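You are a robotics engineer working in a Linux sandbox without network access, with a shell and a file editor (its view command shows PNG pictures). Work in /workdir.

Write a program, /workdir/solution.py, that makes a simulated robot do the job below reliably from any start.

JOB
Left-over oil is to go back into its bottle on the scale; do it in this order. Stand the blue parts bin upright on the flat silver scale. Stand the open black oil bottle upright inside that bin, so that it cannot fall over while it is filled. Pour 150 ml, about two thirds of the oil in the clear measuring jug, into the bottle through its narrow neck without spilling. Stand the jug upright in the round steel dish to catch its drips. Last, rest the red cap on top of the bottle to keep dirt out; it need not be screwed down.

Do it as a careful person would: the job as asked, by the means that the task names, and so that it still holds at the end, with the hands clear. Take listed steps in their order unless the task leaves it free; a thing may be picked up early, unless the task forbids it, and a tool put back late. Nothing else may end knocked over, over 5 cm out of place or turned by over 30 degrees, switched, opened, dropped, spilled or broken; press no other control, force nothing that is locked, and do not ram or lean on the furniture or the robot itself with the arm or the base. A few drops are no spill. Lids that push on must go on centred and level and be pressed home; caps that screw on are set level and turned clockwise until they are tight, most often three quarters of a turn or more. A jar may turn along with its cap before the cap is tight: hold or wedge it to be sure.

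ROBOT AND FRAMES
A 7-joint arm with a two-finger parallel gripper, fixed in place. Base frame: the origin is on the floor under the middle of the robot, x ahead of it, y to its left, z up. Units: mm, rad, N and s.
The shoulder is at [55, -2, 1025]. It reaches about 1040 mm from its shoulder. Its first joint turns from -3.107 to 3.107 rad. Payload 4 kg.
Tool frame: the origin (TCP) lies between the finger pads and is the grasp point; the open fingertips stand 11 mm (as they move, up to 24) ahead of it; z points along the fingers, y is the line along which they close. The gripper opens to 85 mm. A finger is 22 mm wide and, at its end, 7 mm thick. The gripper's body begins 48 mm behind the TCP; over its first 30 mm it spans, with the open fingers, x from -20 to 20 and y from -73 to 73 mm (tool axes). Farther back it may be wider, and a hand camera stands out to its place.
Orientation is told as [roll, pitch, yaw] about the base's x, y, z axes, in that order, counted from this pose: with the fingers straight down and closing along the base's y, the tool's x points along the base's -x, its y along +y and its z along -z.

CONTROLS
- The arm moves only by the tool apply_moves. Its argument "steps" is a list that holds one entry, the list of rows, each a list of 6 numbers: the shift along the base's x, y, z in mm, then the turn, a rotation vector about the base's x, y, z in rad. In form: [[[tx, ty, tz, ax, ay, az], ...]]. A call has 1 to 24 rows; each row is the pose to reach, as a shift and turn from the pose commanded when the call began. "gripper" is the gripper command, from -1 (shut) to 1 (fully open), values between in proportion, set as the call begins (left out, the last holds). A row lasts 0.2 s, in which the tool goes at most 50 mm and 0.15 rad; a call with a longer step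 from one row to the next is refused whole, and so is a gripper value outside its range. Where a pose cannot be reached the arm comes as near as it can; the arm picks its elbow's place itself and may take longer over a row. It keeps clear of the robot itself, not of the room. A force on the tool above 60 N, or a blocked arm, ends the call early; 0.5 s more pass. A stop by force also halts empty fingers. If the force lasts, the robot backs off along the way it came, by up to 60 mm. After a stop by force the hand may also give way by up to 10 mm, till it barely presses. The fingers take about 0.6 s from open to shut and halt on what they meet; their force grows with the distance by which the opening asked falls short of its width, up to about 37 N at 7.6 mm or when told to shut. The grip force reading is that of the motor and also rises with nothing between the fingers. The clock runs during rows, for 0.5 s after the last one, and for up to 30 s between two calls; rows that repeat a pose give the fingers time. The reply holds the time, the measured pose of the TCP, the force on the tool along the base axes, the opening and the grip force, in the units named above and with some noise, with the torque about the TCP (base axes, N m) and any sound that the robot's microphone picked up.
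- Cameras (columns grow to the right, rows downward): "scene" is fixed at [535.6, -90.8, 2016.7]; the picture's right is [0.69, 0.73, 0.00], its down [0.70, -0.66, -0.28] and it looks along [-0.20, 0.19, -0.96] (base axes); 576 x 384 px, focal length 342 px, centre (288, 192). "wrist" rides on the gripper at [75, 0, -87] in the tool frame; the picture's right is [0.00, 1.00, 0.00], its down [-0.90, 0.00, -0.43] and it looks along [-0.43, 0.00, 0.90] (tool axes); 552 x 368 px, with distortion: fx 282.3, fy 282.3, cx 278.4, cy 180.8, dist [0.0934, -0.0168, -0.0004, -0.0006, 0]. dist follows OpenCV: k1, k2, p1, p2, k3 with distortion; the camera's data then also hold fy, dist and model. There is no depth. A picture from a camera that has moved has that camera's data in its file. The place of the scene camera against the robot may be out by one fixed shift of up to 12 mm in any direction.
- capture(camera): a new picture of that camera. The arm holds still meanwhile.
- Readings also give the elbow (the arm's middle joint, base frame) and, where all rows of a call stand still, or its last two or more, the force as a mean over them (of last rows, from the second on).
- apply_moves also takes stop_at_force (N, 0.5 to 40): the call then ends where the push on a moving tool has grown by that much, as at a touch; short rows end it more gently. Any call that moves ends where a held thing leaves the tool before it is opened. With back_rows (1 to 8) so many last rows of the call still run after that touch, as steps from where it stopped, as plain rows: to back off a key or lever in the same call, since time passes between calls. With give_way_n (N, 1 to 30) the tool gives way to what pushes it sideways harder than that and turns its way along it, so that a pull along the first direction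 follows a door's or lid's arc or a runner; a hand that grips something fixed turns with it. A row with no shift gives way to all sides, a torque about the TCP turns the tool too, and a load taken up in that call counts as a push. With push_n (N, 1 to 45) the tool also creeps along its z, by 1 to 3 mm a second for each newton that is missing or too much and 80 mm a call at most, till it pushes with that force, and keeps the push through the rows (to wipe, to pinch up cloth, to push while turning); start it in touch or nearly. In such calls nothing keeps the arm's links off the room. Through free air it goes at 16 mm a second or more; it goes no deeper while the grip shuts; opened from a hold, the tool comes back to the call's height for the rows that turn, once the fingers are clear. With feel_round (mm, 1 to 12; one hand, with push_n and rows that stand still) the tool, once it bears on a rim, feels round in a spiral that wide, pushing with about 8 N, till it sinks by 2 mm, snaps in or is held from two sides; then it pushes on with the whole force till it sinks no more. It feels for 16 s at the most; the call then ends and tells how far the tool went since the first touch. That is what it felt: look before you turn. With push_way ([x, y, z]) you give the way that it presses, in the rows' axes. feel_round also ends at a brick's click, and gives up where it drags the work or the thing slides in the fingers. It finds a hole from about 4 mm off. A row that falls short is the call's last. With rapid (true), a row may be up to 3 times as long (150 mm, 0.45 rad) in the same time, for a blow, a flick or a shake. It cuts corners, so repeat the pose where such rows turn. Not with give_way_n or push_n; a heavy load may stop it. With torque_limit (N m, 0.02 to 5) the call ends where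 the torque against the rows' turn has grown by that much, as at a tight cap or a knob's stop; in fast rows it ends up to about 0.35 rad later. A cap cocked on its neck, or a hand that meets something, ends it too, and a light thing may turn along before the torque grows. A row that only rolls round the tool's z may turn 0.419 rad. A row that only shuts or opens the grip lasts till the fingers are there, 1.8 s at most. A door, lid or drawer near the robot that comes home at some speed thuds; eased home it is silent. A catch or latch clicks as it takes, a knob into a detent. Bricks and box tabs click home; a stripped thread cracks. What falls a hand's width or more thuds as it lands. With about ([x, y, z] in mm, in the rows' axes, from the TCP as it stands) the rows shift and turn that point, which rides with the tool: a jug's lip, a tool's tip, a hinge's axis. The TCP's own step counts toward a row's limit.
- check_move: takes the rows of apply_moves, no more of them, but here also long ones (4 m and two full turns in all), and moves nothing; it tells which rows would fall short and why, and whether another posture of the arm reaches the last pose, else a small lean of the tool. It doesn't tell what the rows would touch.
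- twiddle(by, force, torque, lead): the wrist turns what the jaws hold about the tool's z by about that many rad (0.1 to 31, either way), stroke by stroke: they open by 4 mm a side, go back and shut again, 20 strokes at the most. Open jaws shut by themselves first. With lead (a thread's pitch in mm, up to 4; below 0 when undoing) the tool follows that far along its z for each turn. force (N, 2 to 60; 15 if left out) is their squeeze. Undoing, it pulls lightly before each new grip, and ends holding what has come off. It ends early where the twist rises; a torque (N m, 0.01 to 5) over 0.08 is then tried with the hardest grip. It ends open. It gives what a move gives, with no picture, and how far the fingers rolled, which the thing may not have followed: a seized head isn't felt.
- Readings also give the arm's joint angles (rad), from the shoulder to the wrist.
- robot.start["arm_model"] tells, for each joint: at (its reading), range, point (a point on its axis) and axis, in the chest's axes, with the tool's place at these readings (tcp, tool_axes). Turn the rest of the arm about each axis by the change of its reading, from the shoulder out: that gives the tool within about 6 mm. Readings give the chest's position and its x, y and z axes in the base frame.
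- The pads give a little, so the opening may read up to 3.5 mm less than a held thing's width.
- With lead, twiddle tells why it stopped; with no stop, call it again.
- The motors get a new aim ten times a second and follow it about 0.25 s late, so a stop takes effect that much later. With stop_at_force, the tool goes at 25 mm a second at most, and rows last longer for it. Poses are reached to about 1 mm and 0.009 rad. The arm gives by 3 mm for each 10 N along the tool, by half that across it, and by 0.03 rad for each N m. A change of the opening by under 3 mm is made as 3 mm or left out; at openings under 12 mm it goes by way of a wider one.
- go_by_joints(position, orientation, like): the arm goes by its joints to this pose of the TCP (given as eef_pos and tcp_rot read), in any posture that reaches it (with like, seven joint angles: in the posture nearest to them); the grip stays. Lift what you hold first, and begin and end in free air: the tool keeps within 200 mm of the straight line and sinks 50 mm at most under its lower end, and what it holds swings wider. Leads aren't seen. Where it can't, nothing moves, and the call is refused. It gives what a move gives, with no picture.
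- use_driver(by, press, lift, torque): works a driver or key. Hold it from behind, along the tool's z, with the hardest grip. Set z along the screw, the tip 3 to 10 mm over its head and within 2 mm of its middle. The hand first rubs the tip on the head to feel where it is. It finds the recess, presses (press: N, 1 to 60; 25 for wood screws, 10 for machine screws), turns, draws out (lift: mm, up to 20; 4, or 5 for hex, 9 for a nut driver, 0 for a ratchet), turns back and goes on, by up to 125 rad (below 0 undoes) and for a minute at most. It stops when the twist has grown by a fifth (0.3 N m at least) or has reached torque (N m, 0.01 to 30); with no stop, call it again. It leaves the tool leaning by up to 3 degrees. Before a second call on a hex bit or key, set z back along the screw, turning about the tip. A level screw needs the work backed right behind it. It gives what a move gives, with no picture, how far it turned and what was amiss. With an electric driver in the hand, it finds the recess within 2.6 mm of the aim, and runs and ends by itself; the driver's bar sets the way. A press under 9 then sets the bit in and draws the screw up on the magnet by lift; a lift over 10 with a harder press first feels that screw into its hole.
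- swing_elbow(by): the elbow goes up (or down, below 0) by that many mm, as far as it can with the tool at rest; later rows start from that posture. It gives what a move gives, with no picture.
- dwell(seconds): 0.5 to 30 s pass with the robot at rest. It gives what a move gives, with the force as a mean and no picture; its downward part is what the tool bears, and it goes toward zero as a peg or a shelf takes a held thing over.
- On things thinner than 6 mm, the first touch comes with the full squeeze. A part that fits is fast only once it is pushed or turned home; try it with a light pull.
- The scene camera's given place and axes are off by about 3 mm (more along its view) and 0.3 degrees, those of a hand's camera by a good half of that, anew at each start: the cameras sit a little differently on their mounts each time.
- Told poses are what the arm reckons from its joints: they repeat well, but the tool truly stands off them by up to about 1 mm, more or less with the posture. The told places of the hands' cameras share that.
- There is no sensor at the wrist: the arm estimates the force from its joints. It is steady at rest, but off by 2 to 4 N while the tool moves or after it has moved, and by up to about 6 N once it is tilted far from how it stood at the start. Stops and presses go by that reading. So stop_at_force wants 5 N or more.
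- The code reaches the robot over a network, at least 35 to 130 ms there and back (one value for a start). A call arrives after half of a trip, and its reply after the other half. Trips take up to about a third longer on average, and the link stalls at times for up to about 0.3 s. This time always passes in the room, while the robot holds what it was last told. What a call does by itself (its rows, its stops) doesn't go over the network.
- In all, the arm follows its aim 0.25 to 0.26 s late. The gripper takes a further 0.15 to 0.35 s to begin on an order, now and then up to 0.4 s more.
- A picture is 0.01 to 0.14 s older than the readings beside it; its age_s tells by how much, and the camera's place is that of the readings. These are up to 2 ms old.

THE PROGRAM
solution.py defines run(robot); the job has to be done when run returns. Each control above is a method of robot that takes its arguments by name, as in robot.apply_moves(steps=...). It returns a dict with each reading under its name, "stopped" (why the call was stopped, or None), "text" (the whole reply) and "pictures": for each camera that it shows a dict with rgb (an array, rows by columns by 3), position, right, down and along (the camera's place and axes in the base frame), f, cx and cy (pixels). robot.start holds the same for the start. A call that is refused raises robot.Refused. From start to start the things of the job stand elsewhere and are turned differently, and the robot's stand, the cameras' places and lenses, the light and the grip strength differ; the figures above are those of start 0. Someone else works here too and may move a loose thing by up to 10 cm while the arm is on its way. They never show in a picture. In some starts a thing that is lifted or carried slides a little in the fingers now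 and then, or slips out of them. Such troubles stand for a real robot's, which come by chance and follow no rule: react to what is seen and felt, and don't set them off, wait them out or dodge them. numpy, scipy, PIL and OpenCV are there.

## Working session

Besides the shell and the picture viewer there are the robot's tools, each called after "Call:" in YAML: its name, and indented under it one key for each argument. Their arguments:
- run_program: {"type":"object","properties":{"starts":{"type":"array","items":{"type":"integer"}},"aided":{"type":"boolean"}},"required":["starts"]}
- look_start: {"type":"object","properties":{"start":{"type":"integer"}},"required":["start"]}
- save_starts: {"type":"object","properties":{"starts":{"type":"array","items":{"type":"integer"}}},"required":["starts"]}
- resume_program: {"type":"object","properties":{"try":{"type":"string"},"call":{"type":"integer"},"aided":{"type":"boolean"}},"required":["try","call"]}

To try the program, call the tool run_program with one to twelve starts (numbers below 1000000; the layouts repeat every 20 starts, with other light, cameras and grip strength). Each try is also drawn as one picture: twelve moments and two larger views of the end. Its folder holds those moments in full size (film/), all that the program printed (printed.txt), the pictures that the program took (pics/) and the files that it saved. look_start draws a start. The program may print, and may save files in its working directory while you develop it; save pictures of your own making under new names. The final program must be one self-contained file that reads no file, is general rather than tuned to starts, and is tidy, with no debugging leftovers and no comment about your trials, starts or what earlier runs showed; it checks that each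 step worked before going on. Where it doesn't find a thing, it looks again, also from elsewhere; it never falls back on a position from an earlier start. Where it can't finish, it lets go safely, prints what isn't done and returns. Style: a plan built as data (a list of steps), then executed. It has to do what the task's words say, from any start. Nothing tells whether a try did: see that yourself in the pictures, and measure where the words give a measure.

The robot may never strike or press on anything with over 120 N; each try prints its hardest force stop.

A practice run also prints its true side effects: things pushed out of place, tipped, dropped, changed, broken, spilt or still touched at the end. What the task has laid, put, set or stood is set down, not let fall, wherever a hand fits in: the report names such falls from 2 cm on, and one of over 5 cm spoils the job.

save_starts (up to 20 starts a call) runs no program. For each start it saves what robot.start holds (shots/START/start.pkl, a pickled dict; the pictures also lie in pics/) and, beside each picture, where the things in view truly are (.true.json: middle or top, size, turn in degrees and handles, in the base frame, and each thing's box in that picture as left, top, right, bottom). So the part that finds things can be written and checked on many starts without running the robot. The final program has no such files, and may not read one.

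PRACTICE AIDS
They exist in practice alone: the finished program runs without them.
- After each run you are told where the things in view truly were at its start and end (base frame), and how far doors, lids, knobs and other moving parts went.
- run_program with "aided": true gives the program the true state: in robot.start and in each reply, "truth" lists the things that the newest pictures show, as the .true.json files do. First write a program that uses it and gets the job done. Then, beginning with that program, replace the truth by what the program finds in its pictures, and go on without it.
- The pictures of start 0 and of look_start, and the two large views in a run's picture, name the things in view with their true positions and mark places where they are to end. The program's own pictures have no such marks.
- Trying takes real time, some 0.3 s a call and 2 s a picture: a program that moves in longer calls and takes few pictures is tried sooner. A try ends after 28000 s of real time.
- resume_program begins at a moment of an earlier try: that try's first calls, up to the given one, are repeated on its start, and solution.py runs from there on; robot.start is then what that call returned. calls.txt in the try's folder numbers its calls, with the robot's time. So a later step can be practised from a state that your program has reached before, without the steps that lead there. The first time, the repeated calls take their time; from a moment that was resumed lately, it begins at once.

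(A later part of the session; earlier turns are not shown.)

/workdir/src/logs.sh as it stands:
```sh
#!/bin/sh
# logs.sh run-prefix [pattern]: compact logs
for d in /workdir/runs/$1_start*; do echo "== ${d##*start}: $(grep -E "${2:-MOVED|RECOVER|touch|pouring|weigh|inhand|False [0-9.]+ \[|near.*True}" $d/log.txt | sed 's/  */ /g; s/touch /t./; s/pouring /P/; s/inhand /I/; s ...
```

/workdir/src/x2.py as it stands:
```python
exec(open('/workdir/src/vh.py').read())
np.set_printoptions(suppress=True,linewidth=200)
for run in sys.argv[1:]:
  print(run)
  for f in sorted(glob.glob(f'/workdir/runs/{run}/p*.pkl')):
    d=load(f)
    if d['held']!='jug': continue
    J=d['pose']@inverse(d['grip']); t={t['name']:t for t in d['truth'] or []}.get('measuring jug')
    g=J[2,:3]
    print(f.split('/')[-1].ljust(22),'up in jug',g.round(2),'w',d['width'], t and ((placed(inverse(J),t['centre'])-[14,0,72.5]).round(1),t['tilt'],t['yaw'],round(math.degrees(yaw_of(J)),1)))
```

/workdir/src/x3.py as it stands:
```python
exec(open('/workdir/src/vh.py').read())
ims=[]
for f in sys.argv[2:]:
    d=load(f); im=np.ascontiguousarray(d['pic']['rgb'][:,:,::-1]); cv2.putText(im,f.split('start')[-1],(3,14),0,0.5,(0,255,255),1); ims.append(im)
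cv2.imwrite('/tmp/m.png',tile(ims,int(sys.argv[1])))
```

Call:
run_program:
  starts: [123,122,104,105,106,107,108,109,110,111,112,113]
  aided: true

```text
start 123: the program ran to its end; ended at 443 s after 205 calls; force stops 0; side effects: none; picture: runs/023_start123/film.png
truly, at the start (base frame, mm): parts bin middle [106.0, 417.0, 922.0], turned -45.0 degrees; kitchen scale pan top [274.0, 288.0, 878.0], turned -45.0 degrees; motor oil bottle middle [361.0, 106.0, 971.0], turned -45.0 degrees; tub top [106.0, 417.0, 864.0], turned -45.0 degrees; measuring jug middle [527.0, 11.0, 932.0], turned -45.0 degrees; dish top [651.0, -141.0, 874.0], turned -45.0 degrees; lid middle [481.0, 198.0, 871.0], turned -45.0 degrees; kitchen scale tare button middle [240.0, 176.0, 879.0], slid to -0.0 (shut 0.0, open 2.0); steel parts dish middle [651.0, -141.0, 881.0], turned -45.0 degrees; kitchen scale middle [262.0, 276.0, 869.0], turned -45.0 degrees
truly, at the end (base frame, mm): parts bin middle [276.0, 305.0, 940.0], turned 45.0 degrees; motor oil bottle middle [274.0, 307.0, 993.0], turned -46.0 degrees; measuring jug middle [659.0, -152.0, 946.0], turned -57.0 degrees; dish top [651.0, -141.0, 874.0], turned -45.0 degrees; lid middle [274.0, 307.0, 1100.0], turned -1.0 degrees; kitchen scale middle [262.0, 276.0, 869.0], turned -45.0 degrees; kitchen scale tare button middle [240.0, 176.0, 879.0], slid to -0.0 (shut 0.0, open 2.0); worn shaft seal middle [481.0, 529.0, 912.0], turned -45.0 degrees; shaft seal box lid middle [590.0, 520.0, 992.0], turned to -0.0 degrees (shut 0.0, open 150.0); pump impeller middle [481.0, 529.0, 904.0], turned -45.0 degrees
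truly, parts that move: kitchen scale tare button slides from 0 (shut) to 2 (open) mm: -0 at the start, -0 to -0 on the way, -0 at the end; shaft seal box lid turns from 0 (shut) to 150 (open) degrees: -0 at the start, -0 to -0 on the way, -0 at the end; repair kit box lid turns from 0 (shut) to 150 (open) degrees: -0 at the start, -0 to -0 on the way, -0 at the end; bearing box lid turns from 0 (shut) to 150 (open) degrees: -0 at the start, -0 to -0 on the way, -0 at the end; front puller jaw turns from -6 (shut) to 28 (open) degrees: -0.3 at the start, -0.3 to -0.3 on the way, -0.3 at the end; puller spindle slides from -60 (shut) to 2 (open) mm: 0 at the start, 0 to 0 on the way, 0 at the end; puller screw turns from -14400 (shut) to 480 (open) degrees: -0 at the start, -0 to -0 on the way, -0 at the end
Poured 149 ml by the scale.
All steps are done.

start 122: the program ran to its end; ended at 433 s after 198 calls; force stops 0; side effects: none; picture: runs/023_start122/film.png
truly, at the start (base frame, mm): parts bin middle [177.0, 417.0, 922.0], turned -45.0 degrees; kitchen scale pan top [345.0, 288.0, 878.0], turned -45.0 degrees; motor oil bottle middle [431.0, 106.0, 971.0], turned -45.0 degrees; tub top [177.0, 417.0, 864.0], turned -45.0 degrees; measuring jug middle [597.0, 11.0, 932.0], turned -45.0 degrees; dish top [721.0, -141.0, 874.0], turned -45.0 degrees; lid middle [552.0, 198.0, 871.0], turned -45.0 degrees; kitchen scale tare button middle [310.0, 176.0, 879.0], slid to -0.0 (shut 0.0, open 2.0); kitchen scale middle [332.0, 276.0, 869.0], turned -45.0 degrees; steel parts dish middle [721.0, -141.0, 881.0], turned -45.0 degrees
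truly, at the end (base frame, mm): parts bin middle [345.0, 303.0, 940.0], turned -135.0 degrees; motor oil bottle middle [346.0, 305.0, 993.0], turned -46.0 degrees; measuring jug middle [724.0, -155.0, 946.0], turned -57.0 degrees; dish top [721.0, -141.0, 874.0], turned -45.0 degrees; lid middle [346.0, 305.0, 1100.0], turned -45.0 degrees; kitchen scale middle [332.0, 276.0, 869.0], turned -45.0 degrees; kitchen scale tare button middle [310.0, 176.0, 879.0], slid to -0.0 (shut 0.0, open 2.0); worn shaft seal middle [552.0, 529.0, 912.0], turned -45.0 degrees; pump impeller middle [552.0, 529.0, 904.0], turned -45.0 degrees
truly, parts that move: kitchen scale tare button slides from 0 (shut) to 2 (open) mm: -0 at the start, -0 to -0 on the way, -0 at the end; shaft seal box lid turns from 0 (shut) to 150 (open) degrees: -0 at the start, -0 to -0 on the way, -0 at the end; repair kit box lid turns from 0 (shut) to 150 (open) degrees: -0 at the start, -0 to -0 on the way, -0 at the end; bearing box lid turns from 0 (shut) to 150 (open) degrees: -0 at the start, -0 to -0 on the way, -0 at the end; front puller jaw turns from -6 (shut) to 28 (open) degrees: -0.3 at the start, -0.3 to -0.3 on the way, -0.3 at the end; upper puller jaw turns from -6 (shut) to 28 (open) degrees: 21 at the start, 21 to 21 on the way, 21 at the end; puller spindle slides from -60 (shut) to 2 (open) mm: 0 at the start, 0 to 0 on the way, 0 at the end; puller screw turns from -14400 (shut) to 480 (open) degrees: -0 at the start, -0 to -0 on the way, -0 at the end
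Poured 151 ml by the scale.
All steps are done.

start 104: the program ran to its end; ended at 427 s after 196 calls; force stops 0; side effects: none; picture: runs/023_start104/film.png
truly, at the start (base frame, mm): parts bin middle [106.0, 417.0, 922.0], turned -45.0 degrees; kitchen scale pan top [274.0, 288.0, 878.0], turned -45.0 degrees; motor oil bottle middle [361.0, 106.0, 971.0], turned -45.0 degrees; tub top [106.0, 417.0, 864.0], turned -45.0 degrees; measuring jug middle [527.0, 11.0, 932.0], turned -45.0 degrees; dish top [651.0, -141.0, 874.0], turned -45.0 degrees; lid middle [481.0, 198.0, 871.0], turned -45.0 degrees; steel parts dish middle [651.0, -141.0, 881.0], turned -45.0 degrees; kitchen scale middle [262.0, 276.0, 869.0], turned -45.0 degrees
truly, at the end (base frame, mm): parts bin middle [278.0, 303.0, 940.0], turned 45.0 degrees; motor oil bottle middle [278.0, 305.0, 993.0], turned -45.0 degrees; measuring jug middle [657.0, -153.0, 946.0], turned -58.0 degrees; dish top [651.0, -141.0, 874.0], turned -45.0 degrees; lid middle [278.0, 305.0, 1100.0], turned 0.0 degrees; kitchen scale middle [262.0, 276.0, 869.0], turned -45.0 degrees; kitchen scale tare button middle [240.0, 176.0, 879.0], slid to -0.0 (shut 0.0, open 2.0); worn shaft seal middle [481.0, 529.0, 912.0], turned -45.0 degrees
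truly, parts that move: kitchen scale tare button slides from 0 (shut) to 2 (open) mm: -0 at the start, -0 to -0 on the way, -0 at the end; shaft seal box lid turns from 0 (shut) to 150 (open) degrees: -0 at the start, -0 to -0 on the way, -0 at the end; repair kit box lid turns from 0 (shut) to 150 (open) degrees: -0 at the start, -0 to -0 on the way, -0 at the end; bearing box lid turns from 0 (shut) to 150 (open) degrees: -0 at the start, -0 to -0 on the way, -0 at the end; front puller jaw turns from -6 (shut) to 28 (open) degrees: -0.3 at the start, -0.3 to -0.3 on the way, -0.3 at the end; upper puller jaw turns from -6 (shut) to 28 (open) degrees: 21 at the start, 21 to 21 on the way, 21 at the end; puller spindle slides from -60 (shut) to 2 (open) mm: 0 at the start, 0 to 0 on the way, 0 at the end; puller screw turns from -14400 (shut) to 480 (open) degrees: -0 at the start, -0 to -0 on the way, -0 at the end
Poured 144 ml by the scale.
All steps are done.

start 105: the program ran to its end; ended at 425 s after 196 calls; force stops 0; side effects: none; picture: runs/023_start105/film.png
truly, at the start (base frame, mm): parts bin middle [177.0, 559.0, 922.0], turned -45.0 degrees; kitchen scale pan top [345.0, 430.0, 878.0], turned -45.0 degrees; motor oil bottle middle [431.0, 247.0, 971.0], turned -45.0 degrees; tub top [177.0, 559.0, 864.0], turned -45.0 degrees; measuring jug middle [597.0, 152.0, 932.0], turned -45.0 degrees; dish top [721.0, 0.0, 874.0], turned -45.0 degrees; lid middle [552.0, 339.0, 871.0], turned -45.0 degrees; kitchen scale tare button middle [310.0, 317.0, 879.0], slid to -0.0 (shut 0.0, open 2.0); steel parts dish middle [721.0, 0.0, 881.0], turned -45.0 degrees
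truly, at the end (base frame, mm): parts bin middle [347.0, 443.0, 940.0], turned -135.0 degrees; motor oil bottle middle [347.0, 446.0, 993.0], turned -46.0 degrees; measuring jug middle [724.0, -10.0, 946.0], turned -43.0 degrees; dish top [721.0, 0.0, 874.0], turned -45.0 degrees; lid middle [347.0, 446.0, 1100.0], turned -45.0 degrees; kitchen scale middle [332.0, 417.0, 869.0], turned -45.0 degrees; kitchen scale tare button middle [310.0, 317.0, 879.0], slid to -0.0 (shut 0.0, open 2.0); worn shaft seal middle [552.0, 670.0, 912.0], turned -45.0 degrees
truly, parts that move: kitchen scale tare button slides from 0 (shut) to 2 (open) mm: -0 at the start, -0 to -0 on the way, -0 at the end; shaft seal box lid turns from 0 (shut) to 150 (open) degrees: -0 at the start, -0 to -0 on the way, -0 at the end; bearing box lid turns from 0 (shut) to 150 (open) degrees: -0 at the start, -0 to -0 on the way, -0 at the end; repair kit box lid turns from 0 (shut) to 150 (open) degrees: -0 at the start, -0 to -0 on the way, -0 at the end; front puller jaw turns from -6 (shut) to 28 (open) degrees: -0.3 at the start, -0.3 to -0.3 on the way, -0.3 at the end; upper puller jaw turns from -6 (shut) to 28 (open) degrees: 21 at the start, 21 to 21 on the way, 21 at the end; puller spindle slides from -60 (shut) to 2 (open) mm: 0 at the start, 0 to 0 on the way, 0 at the end; puller screw turns from -14400 (shut) to 480 (open) degrees: -0 at the start, -0 to -0 on the way, -0 at the end
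Poured 146 ml by the scale.
All steps are done.

start 106: the program ran to its end; ended at 490 s after 222 calls; force stops 0; side effects: none; picture: runs/023_start106/film.png
truly, at the start (base frame, mm): parts bin middle [212.0, 453.0, 922.0], turned -45.0 degrees; kitchen scale pan top [380.0, 324.0, 878.0], turned -45.0 degrees; motor oil bottle middle [467.0, 141.0, 971.0], turned -45.0 degrees; tub top [212.0, 453.0, 864.0], turned -45.0 degrees; measuring jug middle [633.0, 46.0, 932.0], turned -45.0 degrees; dish top [757.0, -106.0, 874.0], turned -45.0 degrees; lid middle [587.0, 233.0, 871.0], turned -45.0 degrees; kitchen scale tare button middle [346.0, 211.0, 879.0], slid to -0.0 (shut 0.0, open 2.0); kitchen scale middle [368.0, 311.0, 869.0], turned -45.0 degrees
truly, at the end (base frame, mm): parts bin middle [379.0, 336.0, 940.0], turned 44.0 degrees; motor oil bottle middle [382.0, 335.0, 993.0], turned -46.0 degrees; measuring jug middle [763.0, -118.0, 946.0], turned -59.0 degrees; dish top [757.0, -106.0, 874.0], turned -45.0 degrees; lid middle [382.0, 335.0, 1100.0], turned -46.0 degrees; kitchen scale middle [368.0, 311.0, 869.0], turned -45.0 degrees; kitchen scale tare button middle [346.0, 211.0, 879.0], slid to -0.0 (shut 0.0, open 2.0)
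truly, parts that move: kitchen scale tare button slides from 0 (shut) to 2 (open) mm: -0 at the start, -0 to -0 on the way, -0 at the end; repair kit box lid turns from 0 (shut) to 150 (open) degrees: -0 at the start, -0 to -0 on the way, -0 at the end; upper puller jaw turns from -6 (shut) to 28 (open) degrees: 21 at the start, 21 to 21 on the way, 21 at the end; front puller jaw turns from -6 (shut) to 28 (open) degrees: -0.3 at the start, -0.3 to -0.3 on the way, -0.3 at the end; bearing box lid turns from 0 (shut) to 150 (open) degrees: -0 at the start, -0 to -0 on the way, -0 at the end; puller spindle slides from -60 (shut) to 2 (open) mm: 0 at the start, 0 to 0 on the way, 0 at the end; puller screw turns from -14400 (shut) to 480 (open) degrees: -0 at the start, -0 to -0 on the way, -0 at the end; shaft seal box lid turns from 0 (shut) to 150 (open) degrees: -0 at the start, -0 to -0 on the way, -0 at the end
Could not yet pour 150 ml of oil into the bottle: the jug is no longer where it was.
Poured 148 ml by the scale.
All steps are done.

start 107: the program ran to its end; ended at 418 s after 202 calls; force stops 0; side effects: none; picture: runs/023_start107/film.png
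truly, at the start (base frame, mm): parts bin middle [177.0, 559.0, 922.0], turned -45.0 degrees; kitchen scale pan top [345.0, 430.0, 878.0], turned -45.0 degrees; motor oil bottle middle [431.0, 247.0, 971.0], turned -45.0 degrees; tub top [177.0, 559.0, 864.0], turned -45.0 degrees; measuring jug middle [597.0, 152.0, 932.0], turned -45.0 degrees; dish top [721.0, 0.0, 874.0], turned -45.0 degrees; lid middle [552.0, 339.0, 871.0], turned -45.0 degrees; kitchen scale tare button middle [310.0, 317.0, 879.0], slid to -0.0 (shut 0.0, open 2.0); steel parts dish middle [721.0, 0.0, 881.0], turned -45.0 degrees
truly, at the end (base frame, mm): parts bin middle [347.0, 446.0, 940.0], turned -135.0 degrees; motor oil bottle middle [343.0, 446.0, 993.0], turned -45.0 degrees; measuring jug middle [731.0, -7.0, 946.0], turned -37.0 degrees; dish top [721.0, 0.0, 874.0], turned -45.0 degrees; lid middle [343.0, 446.0, 1100.0], turned -45.0 degrees; kitchen scale middle [332.0, 417.0, 869.0], turned -45.0 degrees; kitchen scale tare button middle [310.0, 317.0, 879.0], slid to -0.0 (shut 0.0, open 2.0)
truly, parts that move: kitchen scale tare button slides from 0 (shut) to 2 (open) mm: -0 at the start, -0 to -0 on the way, -0 at the end; shaft seal box lid turns from 0 (shut) to 150 (open) degrees: -0 at the start, -0 to -0 on the way, -0 at the end; repair kit box lid turns from 0 (shut) to 150 (open) degrees: -0 at the start, -0 to -0 on the way, -0 at the end; bearing box lid turns from 0 (shut) to 150 (open) degrees: -0 at the start, -0 to -0 on the way, -0 at the end; front puller jaw turns from -6 (shut) to 28 (open) degrees: -0.3 at the start, -0.3 to -0.3 on the way, -0.3 at the end; upper puller jaw turns from -6 (shut) to 28 (open) degrees: 21 at the start, 21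 to 21 on the way, 21 at the end; puller spindle slides from -60 (shut) to 2 (open) mm: 0 at the start, 0 to 0 on the way, 0 at the end; puller screw turns from -14400 (shut) to 480 (open) degrees: -0 at the start, -0 to -0 on the way, -0 at the end
Poured 149 ml by the scale.
All steps are done.

start 108: the program ran to its end; ended at 993 s after 285 calls; force stops 0; side effects: none; picture: runs/023_start108/film.png
truly, at the start (base frame, mm): parts bin middle [212.0, 453.0, 922.0], turned -45.0 degrees; kitchen scale pan top [380.0, 324.0, 878.0], turned -45.0 degrees; motor oil bottle middle [467.0, 141.0, 971.0], turned -45.0 degrees; tub top [212.0, 453.0, 864.0], turned -45.0 degrees; measuring jug middle [633.0, 46.0, 932.0], turned -45.0 degrees; dish top [757.0, -106.0, 874.0], turned -45.0 degrees; lid middle [587.0, 233.0, 871.0], turned -45.0 degrees; kitchen scale tare button middle [346.0, 211.0, 879.0], slid to -0.0 (shut 0.0, open 2.0); kitchen scale middle [368.0, 311.0, 869.0], turned -45.0 degrees
truly, at the end (base frame, mm): parts bin middle [393.0, 332.0, 940.0], turned 45.0 degrees; motor oil bottle middle [394.0, 333.0, 993.0], turned -46.0 degrees; measuring jug middle [761.0, -124.0, 957.0], turned -65.0 degrees; dish top [757.0, -106.0, 874.0], turned -45.0 degrees; lid middle [587.0, 233.0, 871.0], turned -45.0 degrees; steel parts dish middle [757.0, -106.0, 881.0], turned -45.0 degrees
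truly, parts that move: kitchen scale tare button slides from 0 (shut) to 2 (open) mm: -0 at the start, -0 to -0 on the way, -0 at the end; repair kit box lid turns from 0 (shut) to 150 (open) degrees: -0 at the start, -0 to -0 on the way, -0 at the end; front puller jaw turns from -6 (shut) to 28 (open) degrees: -0.3 at the start, -0.3 to -0.3 on the way, -0.3 at the end; puller spindle slides from -60 (shut) to 2 (open) mm: 0 at the start, 0 to 0 on the way, 0 at the end; shaft seal box lid turns from 0 (shut) to 150 (open) degrees: -0 at the start, -0 to -0 on the way, -0 at the end; bearing box lid turns from 0 (shut) to 150 (open) degrees: -0 at the start, -0 to -0 on the way, -0 at the end; puller screw turns from -14400 (shut) to 480 (open) degrees: -0 at the start, -0 to -0 on the way, -0 at the end
Could not yet stand the jug in the dish: did not find the jug.
Could not yet stand the jug in the dish: did not find the jug.
Could not yet stand the jug in the dish: did not find the jug.
Could not yet stand the jug in the dish: did not find the jug.
Could not yet stand the jug in the dish: did not find the jug.
Poured 147 ml by the scale.
Not done: stand the jug in the dish; rest the cap on the bottle.

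start 109: the program ran to its end; ended at 53 s after 23 calls; force stops 0; side effects: none; picture: runs/023_start109/film.png
truly, at the start (base frame, mm): parts bin middle [106.0, 417.0, 922.0], turned -45.0 degrees; kitchen scale pan top [274.0, 288.0, 878.0], turned -45.0 degrees; motor oil bottle middle [361.0, 106.0, 971.0], turned -45.0 degrees; tub top [106.0, 417.0, 864.0], turned -45.0 degrees; measuring jug middle [527.0, 11.0, 932.0], turned -45.0 degrees; dish top [651.0, -141.0, 874.0], turned -45.0 degrees; lid middle [481.0, 198.0, 871.0], turned -45.0 degrees; kitchen scale tare button middle [240.0, 176.0, 879.0], slid to -0.0 (shut 0.0, open 2.0); steel parts dish middle [651.0, -141.0, 881.0], turned -45.0 degrees; kitchen scale middle [262.0, 276.0, 869.0], turned -45.0 degrees
truly, at the end (base frame, mm): parts bin middle [198.0, 348.0, 940.0], turned 16.0 degrees; kitchen scale pan top [274.0, 288.0, 878.0], turned -45.0 degrees; motor oil bottle middle [361.0, 106.0, 971.0], turned -45.0 degrees; tub top [204.0, 343.0, 882.0], turned 16.0 degrees; measuring jug middle [527.0, 11.0, 932.0], turned -45.0 degrees; dish top [651.0, -141.0, 874.0], turned -45.0 degrees; lid middle [481.0, 198.0, 871.0], turned -45.0 degrees; kitchen scale middle [262.0, 276.0, 869.0], turned -45.0 degrees; kitchen scale tare button middle [239.0, 176.0, 879.0], slid to -0.0 (shut 0.0, open 2.0); worn shaft seal middle [481.0, 529.0, 912.0], turned -45.0 degrees; shaft seal box lid middle [590.0, 520.0, 992.0], turned to -0.0 degrees (shut 0.0, open 150.0); pump impeller middle [481.0, 529.0, 904.0], turned -45.0 degrees; shaft seal box middle [593.0, 521.0, 967.0], turned -54.0 degrees; repair kit box lid middle [615.0, 489.0, 940.0], turned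 to -0.0 degrees (shut 0.0, open 150.0); bearing box lid middle [637.0, 464.0, 957.0], turned to -0.0 degrees (shut 0.0, open 150.0); bearing box middle [639.0, 466.0, 949.0], turned -47.0 degrees
truly, parts that move: kitchen scale tare button slides from 0 (shut) to 2 (open) mm: -0 at the start, -0 to -0 on the way, -0 at the end; shaft seal box lid turns from 0 (shut) to 150 (open) degrees: -0 at the start, -0 to -0 on the way, -0 at the end; repair kit box lid turns from 0 (shut) to 150 (open) degrees: -0 at the start, -0 to -0 on the way, -0 at the end; bearing box lid turns from 0 (shut) to 150 (open) degrees: -0 at the start, -0 to -0 on the way, -0 at the end
Could not yet stand the bin on the scale: the arm stopped: stopped in row 14: the held thing left the tool; the commanded pose is now the measured one.
Could not yet stand the bin on the scale: found no way to look at the scale.
Could not yet stand the bin on the scale: found no way to look at the scale.
Could not yet stand the bin on the scale: found no way to look at the scale.
Could not yet stand the bin on the scale: found no way to look at the scale.
Poured 0 ml by the scale.
Not done: stand the bin on the scale; stand the bottle in the bin; pour 150 ml of oil into the bottle; stand the jug in the dish; rest the cap on the bottle.

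start 110: the program ran to its end; ended at 411 s after 203 calls; force stops 0; side effects: none; picture: runs/023_start110/film.png
truly, at the start (base frame, mm): parts bin middle [212.0, 453.0, 922.0], turned -45.0 degrees; kitchen scale pan top [380.0, 324.0, 878.0], turned -45.0 degrees; motor oil bottle middle [467.0, 141.0, 971.0], turned -45.0 degrees; tub top [212.0, 453.0, 864.0], turned -45.0 degrees; measuring jug middle [633.0, 46.0, 932.0], turned -45.0 degrees; dish top [757.0, -106.0, 874.0], turned -45.0 degrees; lid middle [587.0, 233.0, 871.0], turned -45.0 degrees; kitchen scale tare button middle [346.0, 211.0, 879.0], slid to -0.0 (shut 0.0, open 2.0); kitchen scale middle [368.0, 311.0, 869.0], turned -45.0 degrees
truly, at the end (base frame, mm): parts bin middle [389.0, 335.0, 940.0], turned 45.0 degrees; motor oil bottle middle [389.0, 333.0, 993.0], turned -46.0 degrees; measuring jug middle [765.0, -115.0, 946.0], turned -58.0 degrees; dish top [757.0, -106.0, 874.0], turned -45.0 degrees; lid middle [389.0, 333.0, 1100.0], turned -46.0 degrees; kitchen scale middle [368.0, 311.0, 869.0], turned -45.0 degrees; kitchen scale tare button middle [346.0, 211.0, 879.0], slid to -0.0 (shut 0.0, open 2.0); worn shaft seal middle [587.0, 564.0, 912.0], turned -45.0 degrees
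truly, parts that move: kitchen scale tare button slides from 0 (shut) to 2 (open) mm: -0 at the start, -0 to -0 on the way, -0 at the end; shaft seal box lid turns from 0 (shut) to 150 (open) degrees: -0 at the start, -0 to -0 on the way, -0 at the end; repair kit box lid turns from 0 (shut) to 150 (open) degrees: -0 at the start, -0 to -0 on the way, -0 at the end; bearing box lid turns from 0 (shut) to 150 (open) degrees: -0 at the start, -0 to -0 on the way, -0 at the end; upper puller jaw turns from -6 (shut) to 28 (open) degrees: 21 at the start, 21 to 21 on the way, 21 at the end; front puller jaw turns from -6 (shut) to 28 (open) degrees: -0.3 at the start, -0.3 to -0.3 on the way, -0.3 at the end; puller spindle slides from -60 (shut) to 2 (open) mm: 0 at the start, 0 to 0 on the way, 0 at the end; puller screw turns from -14400 (shut) to 480 (open) degrees: -0 at the start, -0 to -0 on the way, -0 at the end
Poured 144 ml by the scale.
All steps are done.

start 111: the program ran to its end; ended at 441 s after 197 calls; force stops 0; side effects: none; picture: runs/023_start111/film.png
truly, at the start (base frame, mm): parts bin middle [283.0, 453.0, 922.0], turned -45.0 degrees; kitchen scale pan top [451.0, 324.0, 878.0], turned -45.0 degrees; motor oil bottle middle [537.0, 141.0, 971.0], turned -45.0 degrees; tub top [283.0, 453.0, 864.0], turned -45.0 degrees; measuring jug middle [703.0, 46.0, 932.0], turned -45.0 degrees; dish top [827.0, -106.0, 874.0], turned -45.0 degrees; lid middle [658.0, 233.0, 871.0], turned -45.0 degrees; kitchen scale tare button middle [416.0, 211.0, 879.0], slid to -0.0 (shut 0.0, open 2.0); kitchen scale middle [438.0, 311.0, 869.0], turned -45.0 degrees
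truly, at the end (base frame, mm): parts bin middle [452.0, 338.0, 940.0], turned -135.0 degrees; motor oil bottle middle [453.0, 337.0, 993.0], turned -45.0 degrees; measuring jug middle [829.0, -120.0, 946.0], turned -79.0 degrees; dish top [827.0, -106.0, 874.0], turned -45.0 degrees; lid middle [453.0, 337.0, 1100.0], turned -46.0 degrees; kitchen scale middle [438.0, 311.0, 869.0], turned -45.0 degrees; kitchen scale tare button middle [416.0, 211.0, 879.0], slid to -0.0 (shut 0.0, open 2.0); worn shaft seal middle [658.0, 564.0, 912.0], turned -45.0 degrees
truly, parts that move: kitchen scale tare button slides from 0 (shut) to 2 (open) mm: -0 at the start, -0 to -0 on the way, -0 at the end; shaft seal box lid turns from 0 (shut) to 150 (open) degrees: -0 at the start, -0 to -0 on the way, -0 at the end; repair kit box lid turns from 0 (shut) to 150 (open) degrees: -0 at the start, -0 to -0 on the way, -0 at the end; bearing box lid turns from 0 (shut) to 150 (open) degrees: -0 at the start, -0 to -0 on the way, -0 at the end; front puller jaw turns from -6 (shut) to 28 (open) degrees: -0.3 at the start, -0.3 to -0.3 on the way, -0.3 at the end; puller spindle slides from -60 (shut) to 2 (open) mm: 0 at the start, 0 to 0 on the way, 0 at the end; puller screw turns from -14400 (shut) to 480 (open) degrees: -0 at the start, -0 to -0 on the way, -0 at the end; rear puller jaw turns from -6 (shut) to 28 (open) degrees: -0 at the start, -0 to -0 on the way, -0 at the end
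Poured 145 ml by the scale.
All steps are done.

start 112: the program ran to its end; ended at 416 s after 195 calls; force stops 0; side effects: none; picture: runs/023_start112/film.png
truly, at the start (base frame, mm): parts bin middle [106.0, 488.0, 922.0], turned -45.0 degrees; kitchen scale pan top [274.0, 359.0, 878.0], turned -45.0 degrees; motor oil bottle middle [361.0, 177.0, 971.0], turned -45.0 degrees; tub top [106.0, 488.0, 864.0], turned -45.0 degrees; measuring jug middle [527.0, 82.0, 932.0], turned -45.0 degrees; dish top [651.0, -71.0, 874.0], turned -45.0 degrees; lid middle [481.0, 269.0, 871.0], turned -45.0 degrees; steel parts dish middle [651.0, -71.0, 881.0], turned -45.0 degrees; kitchen scale middle [262.0, 346.0, 869.0], turned -45.0 degrees
truly, at the end (base frame, mm): parts bin middle [275.0, 375.0, 940.0], turned 44.0 degrees; motor oil bottle middle [276.0, 377.0, 993.0], turned -45.0 degrees; measuring jug middle [657.0, -78.0, 946.0], turned -37.0 degrees; dish top [651.0, -71.0, 874.0], turned -45.0 degrees; lid middle [276.0, 377.0, 1100.0], turned -45.0 degrees; kitchen scale middle [262.0, 346.0, 869.0], turned -45.0 degrees; kitchen scale tare button middle [240.0, 247.0, 879.0], slid to -0.0 (shut 0.0, open 2.0); worn shaft seal middle [481.0, 599.0, 912.0], turned -45.0 degrees
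truly, parts that move: shaft seal box lid turns from 0 (shut) to 150 (open) degrees: -0 at the start, -0 to -0 on the way, -0 at the end; kitchen scale tare button slides from 0 (shut) to 2 (open) mm: -0 at the start, -0 to -0 on the way, -0 at the end; repair kit box lid turns from 0 (shut) to 150 (open) degrees: -0 at the start, -0 to -0 on the way, -0 at the end; bearing box lid turns from 0 (shut) to 150 (open) degrees: -0 at the start, -0 to -0 on the way, -0 at the end; upper puller jaw turns from -6 (shut) to 28 (open) degrees: 21 at the start, 21 to 21 on the way, 21 at the end; front puller jaw turns from -6 (shut) to 28 (open) degrees: -0.3 at the start, -0.3 to -0.3 on the way, -0.3 at the end; puller spindle slides from -60 (shut) to 2 (open) mm: 0 at the start, 0 to 0 on the way, 0 at the end; puller screw turns from -14400 (shut) to 480 (open) degrees: -0 at the start, -0 to -0 on the way, -0 at the end
Poured 145 ml by the scale.
All steps are done.

start 113: the program ran to its end; ended at 488 s after 219 calls; force stops 0; side effects: none; picture: runs/023_start113/film.png
truly, at the start (base frame, mm): parts bin middle [141.0, 523.0, 922.0], turned -45.0 degrees; kitchen scale pan top [310.0, 395.0, 878.0], turned -45.0 degrees; motor oil bottle middle [396.0, 212.0, 971.0], turned -45.0 degrees; tub top [141.0, 523.0, 864.0], turned -45.0 degrees; measuring jug middle [562.0, 117.0, 932.0], turned -45.0 degrees; dish top [686.0, -35.0, 874.0], turned -45.0 degrees; lid middle [516.0, 304.0, 871.0], turned -45.0 degrees; kitchen scale tare button middle [275.0, 282.0, 879.0], slid to -0.0 (shut 0.0, open 2.0); steel parts dish middle [686.0, -35.0, 881.0], turned -45.0 degrees; kitchen scale middle [297.0, 382.0, 869.0], turned -45.0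 degrees
truly, at the end (base frame, mm): parts bin middle [311.0, 413.0, 940.0], turned 45.0 degrees; motor oil bottle middle [306.0, 414.0, 993.0], turned -46.0 degrees; measuring jug middle [696.0, -45.0, 946.0], turned -38.0 degrees; dish top [686.0, -35.0, 874.0], turned -45.0 degrees; lid middle [306.0, 414.0, 1100.0], turned -46.0 degrees; kitchen scale middle [297.0, 382.0, 869.0], turned -45.0 degrees; kitchen scale tare button middle [275.0, 282.0, 879.0], slid to -0.0 (shut 0.0, open 2.0); worn shaft seal middle [517.0, 635.0, 912.0], turned -45.0 degrees; shaft seal box lid middle [626.0, 626.0, 992.0], turned to -0.0 degrees (shut 0.0, open 150.0); pump impeller middle [517.0, 635.0, 904.0], turned -45.0 degrees
truly, parts that move: kitchen scale tare button slides from 0 (shut) to 2 (open) mm: -0 at the start, -0 to -0 on the way, -0 at the end; shaft seal box lid turns from 0 (shut) to 150 (open) degrees: -0 at the start, -0 to -0 on the way, -0 at the end; repair kit box lid turns from 0 (shut) to 150 (open) degrees: -0 at the start, -0 to -0 on the way, -0 at the end; bearing box lid turns from 0 (shut) to 150 (open) degrees: -0 at the start, -0 to -0 on the way, -0 at the end; upper puller jaw turns from -6 (shut) to 28 (open) degrees: 21 at the start, 21 to 21 on the way, 21 at the end; front puller jaw turns from -6 (shut) to 28 (open) degrees: -0.3 at the start, -0.3 to -0.3 on the way, -0.3 at the end; puller screw turns from -14400 (shut) to 480 (open) degrees: -0 at the start, -0 to -0 on the way, -0 at the end; puller spindle slides from -60 (shut) to 2 (open) mm: 0 at the start, 0 to 0 on the way, 0 at the end
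Poured 152 ml by the scale.
All steps are done.
```

```bash
cd /workdir/src && ./logs.sh 023 | cut -c1-700; cat ../runs/023_start109/log.txt; tail -12 ../runs/023_start109/calls.txt | cut -c1-250
```

```text
== 104: t.bin 1.8;t.bottle 2.3;W881 None;t.jug 0.3;I[0.2 1. -0. ];P[-0.7 0.5 0.2] 69 69.0;t.jug 0.2;I[-0.1 -0.4 0.2];W944 69.0;t.jug -0.8;I[-0.3 -0.3 0. ];P[-0.9 0.5 -0. ] 76 75.9;t.jug 0.4;I[-0. -0.1 0.3];W1012 75.9;t.jug 0.1;t.cap 0.2;
== 105: t.bin 7.7;t.bottle 1.8;W881 None;t.jug 1.0;I[-1.8 1.5 -0.4];P[-1.2 -0.4 -0.5] 69 69.0;t.jug 2.2;I[-1.9 -1. -0. ];W946 69.0;t.jug 0.1;I[-1.8 -0.6 0.3];P[-0.8 -0.4 1.7] 76 75.7;t.jug -0.4;I[-1.4 -1.2 0.4];W1014 75.7;t.jug 3.1;t.cap 0.4;
== 106: t.bin 2.6;t.bottle 1.3;W881 None;near 20 jug True 0.36;RECOVER None 26.5 [628. -68. 969.];t.jug 0.7;I[-0.2 4.1 0.4];P[-0.4 4.5 0. ] 69 69.0;t.jug -0.1;I[-0.6 4.5 0.8];W939 69.0;t.jug -0.2;I[-0.9 3.4 0.3];P[-0.4 3.9 0.6] 76 76.5;t.jug -0.1;I[-0.7 3.8 1.1];W1016 76.5;t.jug -0.4;t.cap 0.4;
== 107: t.bin 2.2;t.bottle 3.4;W881 None;t.jug 1.5;I[-1.6 1.8 0.4];P[-0.9 1.3 1.4] 69 69.0;t.jug -0.2;I[-1.8 1.7 0.8];W940 69.0;t.jug -0.2;I[-1. 0.7 0.3];P[-0.7 1.7 2. ] 76 76.4;t.jug -0.0;I[-1. 1.2 0.3];W1017 76.4;t.jug -0.3;t.cap 14.6;t.cap 14.3;t.cap -0.9;
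== 108: t.bin 11.5;t.bottle 1.9;W883 None;t.jug 3.2;I[-0.2 -2.1 0.6];P[-0.4 -4.3 -2.5] 69 69.0;t.jug 2.3;I[-1. -4.3 0.2];W943 69.0;t.jug 5.1;I[-0.3 -2.6 -0.4];P[-0.3 -2.7 0.3] 76 76.2;t.jug 8.0;I[-0.3 -3.2 -0.8];W1017 76.2;t.jug 21.5;look 31 jug False 0.18 [0.4 5. 10. ] 5.0;RECOVER None 85.1 [569. -200. 1225.];RECOVER None 85.1 [569. -200. 1226.];RECOVER None 85.1 [569. -201. 1226.];RECOVER None 85.1 [568. -201. 1226.];RECOVER None 85.1 [569. -201. 1226.];
== 109: RECOVER bin 0.0 [295. 364. 1036.];RECOVER None 39.9 [295. 364. 1195.];RECOVER None 39.9 [295. 364. 1195.];RECOVER None 39.9 [295. 364. 1195.];RECOVER None 39.9 [295. 364. 1195.];
== 110: t.bin 1.9;t.bottle 1.9;W881 None;t.jug 1.4;I[0.2 1.5 0.7];P[-0.7 1.4 0.1] 69 69.0;t.jug -0.2;I[0.2 1.7 -0.2];W943 69.0;t.jug -0.4;I[0.2 1. 0.3];P[-0.8 1. -0.6] 76 76.0;t.jug -0.1;I[-0.2 0.6 -0.3];W1012 76.0;t.jug -0.1;t.cap 15.2;t.cap 15.0;t.cap -0.3;
== 111: t.bin 1.8;t.bottle 1.1;W881 None;t.jug 1.0;I[-0.1 1.5 0.3];P[-0.4 0.7 0.4] 69 69.0;t.jug -0.2;I[-0.6 0.8 -0.7];W943 69.0;t.jug -0.0;I[0.4 0.9 -0.5];P[0.2 0.6 -0.2] 76 76.0;t.jug 0.2;I[0.1 0.2 0.3];W1013 76.0;t.jug -0.1;t.cap 0.3;
== 112: t.bin 29.4;t.bottle 2.5;W881 None;t.jug 1.7;I[-0.3 -0.3 1.5];P[-1.4 1.5 -0.1] 69 69.0;t.jug 4.8;I[-0.8 -1.1 1. ];W943 69.0;t.jug 4.8;I[-0.9 -2.5 0.6];P[-2.2 -0.9 0.2] 76 76.0;t.jug -0.6;I[-0.5 -2.9 0.9];W1013 76.0;t.jug 13.7;t.cap 0.9;
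== 113: t.bin 5.0;t.bottle 2.4;W881 None;t.jug 0.2;I[0.3 0.1 0.1];P[-0.2 -0.2 0.5] 69 69.0;t.jug -0.2;I[-0.2 0.1 -0.1];W952 69.0;t.jug -0.3;I[0.3 0. -0.4];P[0.1 -0.1 -0.4] 75 75.1;t.jug 0.0;I[-0.2 0.4 -0.4];W1005 75.1;t.jug -0.3;I[0.2 0.3 0.4];P[0.2 -0.2 0.1] 77 76.4;t.jug 0.3;I[-0.7 -0.8 0.6];W1019 76.4;t.jug -0.1;t.cap -0.4;
== 122: t.bin 2.0;t.bottle 1.7;W881 None;t.jug 0.6;I[-0. -0. 0.3];P[0.6 0.3 -0.3] 69 69.0;t.jug -0.2;I[0.1 -0. -0.5];W942 69.0;t.jug -0.3;I[0.6 -0.5 -1.2];P[0.2 -1.5 -0.5] 77 76.1;t.jug -0.2;I[0.2 -1.2 -0.1];W1018 76.1;t.jug -0.2;t.cap -0.6;
== 123: t.bin 1.9;t.bottle 3.2;W877 None;t.jug 0.8;I[-0.2 1.6 0.1];P[0. 1.6 -0.5] 69 69.0;t.jug 0.2;I[0.5 1.3 -0.3];W946 69.0;t.jug -0.5;I[1.2 2. 0.4];P[0.4 1.4 -0.1] 76 75.3;t.jug -0.3;I[-0.1 1.7 0.1];W1013 75.3;t.jug 0.7;look 34 cap False 0.1 [-8.9 0.9 0. ] 0.0;t.cap -0.6;
look 2 scale True 0.86 [-0.4 -0.5  0. ] -0.0
look 3 bin True 0.81 [-0.3 -0.   0. ] 0.2
near 4 bin False 0.66
RECOVER bin 0.0 [ 295.  364. 1036.]
RECOVER None 39.9 [ 295.  364. 1195.]
RECOVER None 39.9 [ 295.  364. 1195.]
RECOVER None 39.9 [ 295.  364. 1195.]
RECOVER None 39.9 [ 295.  364. 1195.]
12 32.7 s apply_moves
13 34.3 s apply_moves
14 34.3 s capture
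15 36.4 s apply_moves
16 39.2 s apply_moves
17 41.1 s apply_moves
18 42.9 s apply_moves
19 44.1 s apply_moves
20 47.3 s apply_moves
21 49.5 s apply_moves
22 51.0 s apply_moves
23 52.6 s apply_moves
```

View /workdir/runs/023_start109/film.png

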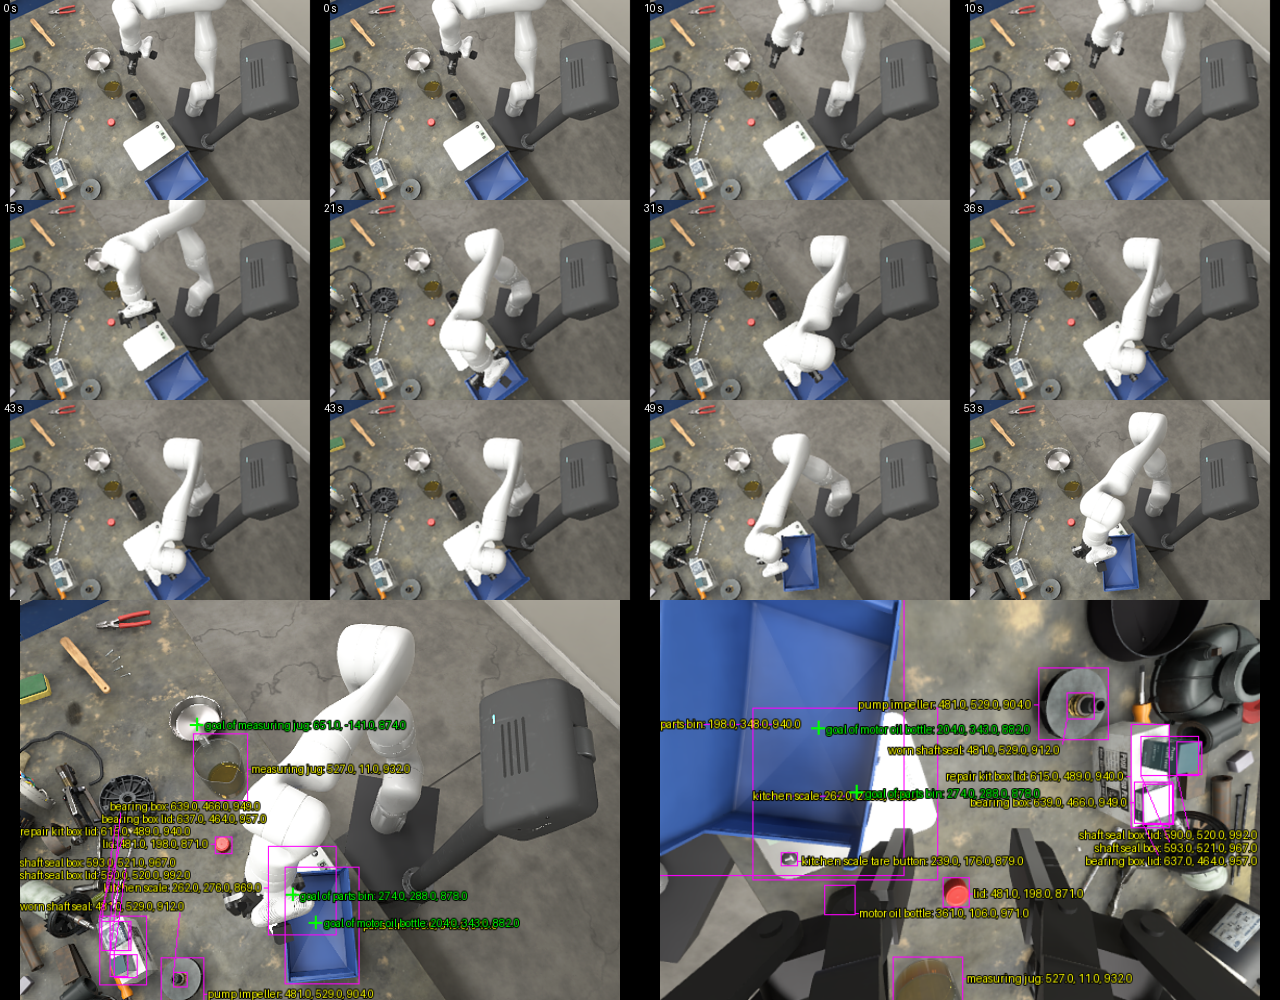

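```bash
cd /workdir/src && R=/workdir/runs; python3 x2.py 023_start108; ls $R/023_start108 | sed -n 20,45p | tr '\n' ' '; cat $R/023_start106/log.txt | sed -n 15,32p; grep -A6 "look 33" $R/023_start123/log.txt; python3 x3.py 3 $R/023_start108/p21_inhand.pkl $R/023_start108/p27_inhand.pkl $R/023_start108/p29_hover_jug.pkl $R/023_start108/p31_find_jug.pkl $R/023_start106/p20_near_jug.pkl $R/023_start123/p34_find_cap.pkl
```

```text
023_start108
p21_inhand.pkl         up in jug [ 0.01 -0.    1.  ] w 9.7 (array([-0.2, -2.1,  0.6]), 1, -45.0, -45.1)
p22_pour_s.pkl         up in jug [0.93 0.   0.36] w 9.7 (array([-0.4, -4.3, -2.5]), 69, -50.0, -45.1)
p23_inhand.pkl         up in jug [0. 0. 1.] w 9.7 (array([-1. , -4.3,  0.2]), 1, -47.0, -45.1)
p24_read.pkl           up in jug [-0.57 -0.01  0.82] w 9.7 (array([ 0. , -3.5, -0.2]), 34, 12.0, 15.0)
p25_inhand.pkl         up in jug [-0.  0.  1.] w 9.7 (array([-0.3, -2.6, -0.4]), 0, -48.0, -44.9)
p26_pour_s.pkl         up in jug [0.97 0.   0.23] w 9.7 (array([-0.3, -2.7,  0.3]), 76, -56.0, -45.6)
p27_inhand.pkl         up in jug [0. 0. 1.] w 9.7 (array([-0.3, -3.2, -0.8]), 8, -47.0, -44.9)
p28_read.pkl           up in jug [-0.57 -0.    0.82] w 10.1 (array([-0.5, -2.1, -5.1]), 38, 12.0, 15.0)
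p29_hover_jug.pkl      up in jug [-0. -0.  1.] w 10.1 (array([-1.4,  1.6, -9.2]), 22, -63.0, -60.1)
p30_hover_jug_s.pkl    up in jug [-0. -0.  1.] w 10.1 (array([-1.4,  1.6, -9.2]), 22, -63.0, -60.1)
p16_read.pkl p17_find_dish.pkl p18_find_jug.pkl p19_near_jug.pkl p20_near_jug.pkl p21_inhand.pkl p22_pour_s.pkl p23_inhand.pkl p24_read.pkl p25_inhand.pkl p26_pour_s.pkl p27_inhand.pkl p28_read.pkl p29_hover_jug.pkl p30_hover_jug_s.pkl p31_find_jug.pkl p32_find_jug_s.pkl p33_find_jug.pkl p34_find_jug_s.pkl p35_find_jug.pkl p36_find_jug_s.pkl p37_find_jug.pkl p38_find_jug_s.pkl p39_find_jug.pkl p40_find_jug_s.pkl p41_find_jug.pkl weigh 881 None
look 17 dish True 0.78 [-3.8 -2.1  0. ] 0.0
look 18 jug True 0.8 [-4.3 -1.4  0. ] -0.4
near 19 jug False 0.27
near 20 jug True 0.36
RECOVER None 26.5 [628. -68. 969.]
look 21 bottle True 0.64 [ 3.7 -0.1  0. ] -0.3
look 22 bottle True 0.64 [-2.6 -2.3  0. ] -0.3
pinpoint bottle [ 0.2 -0.3  0. ] -0.3
look 23 dish True 0.77 [-4.2 -2.9  0. ] 0.0
look 24 jug True 0.79 [-3.1 -3.   0. ] -0.4
near 25 jug False 0.4
near 26 jug False 0.43
touch jug 0.7
inhand [-0.2  4.1  0.4]
pouring [-0.4  4.5  0. ] 69 69.0
touch jug -0.1
inhand [-0.6  4.5  0.8]
look 33 bottle True 0.54 [-0.8 -0.   0. ] -0.3
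pinpoint bottle [-0.9  0.   0. ] -0.3
look 34 cap False 0.1 [-8.9  0.9  0. ] 0.0
look 37 cap True 0.96 [-1.7 -0.1  0. ] 0.0
look 38 cap True 0.95 [-1.5  0.9  0. ] 0.0
pinpoint cap [-1.7  0.4  0. ] 0.0
near 39 cap False 0.94
```

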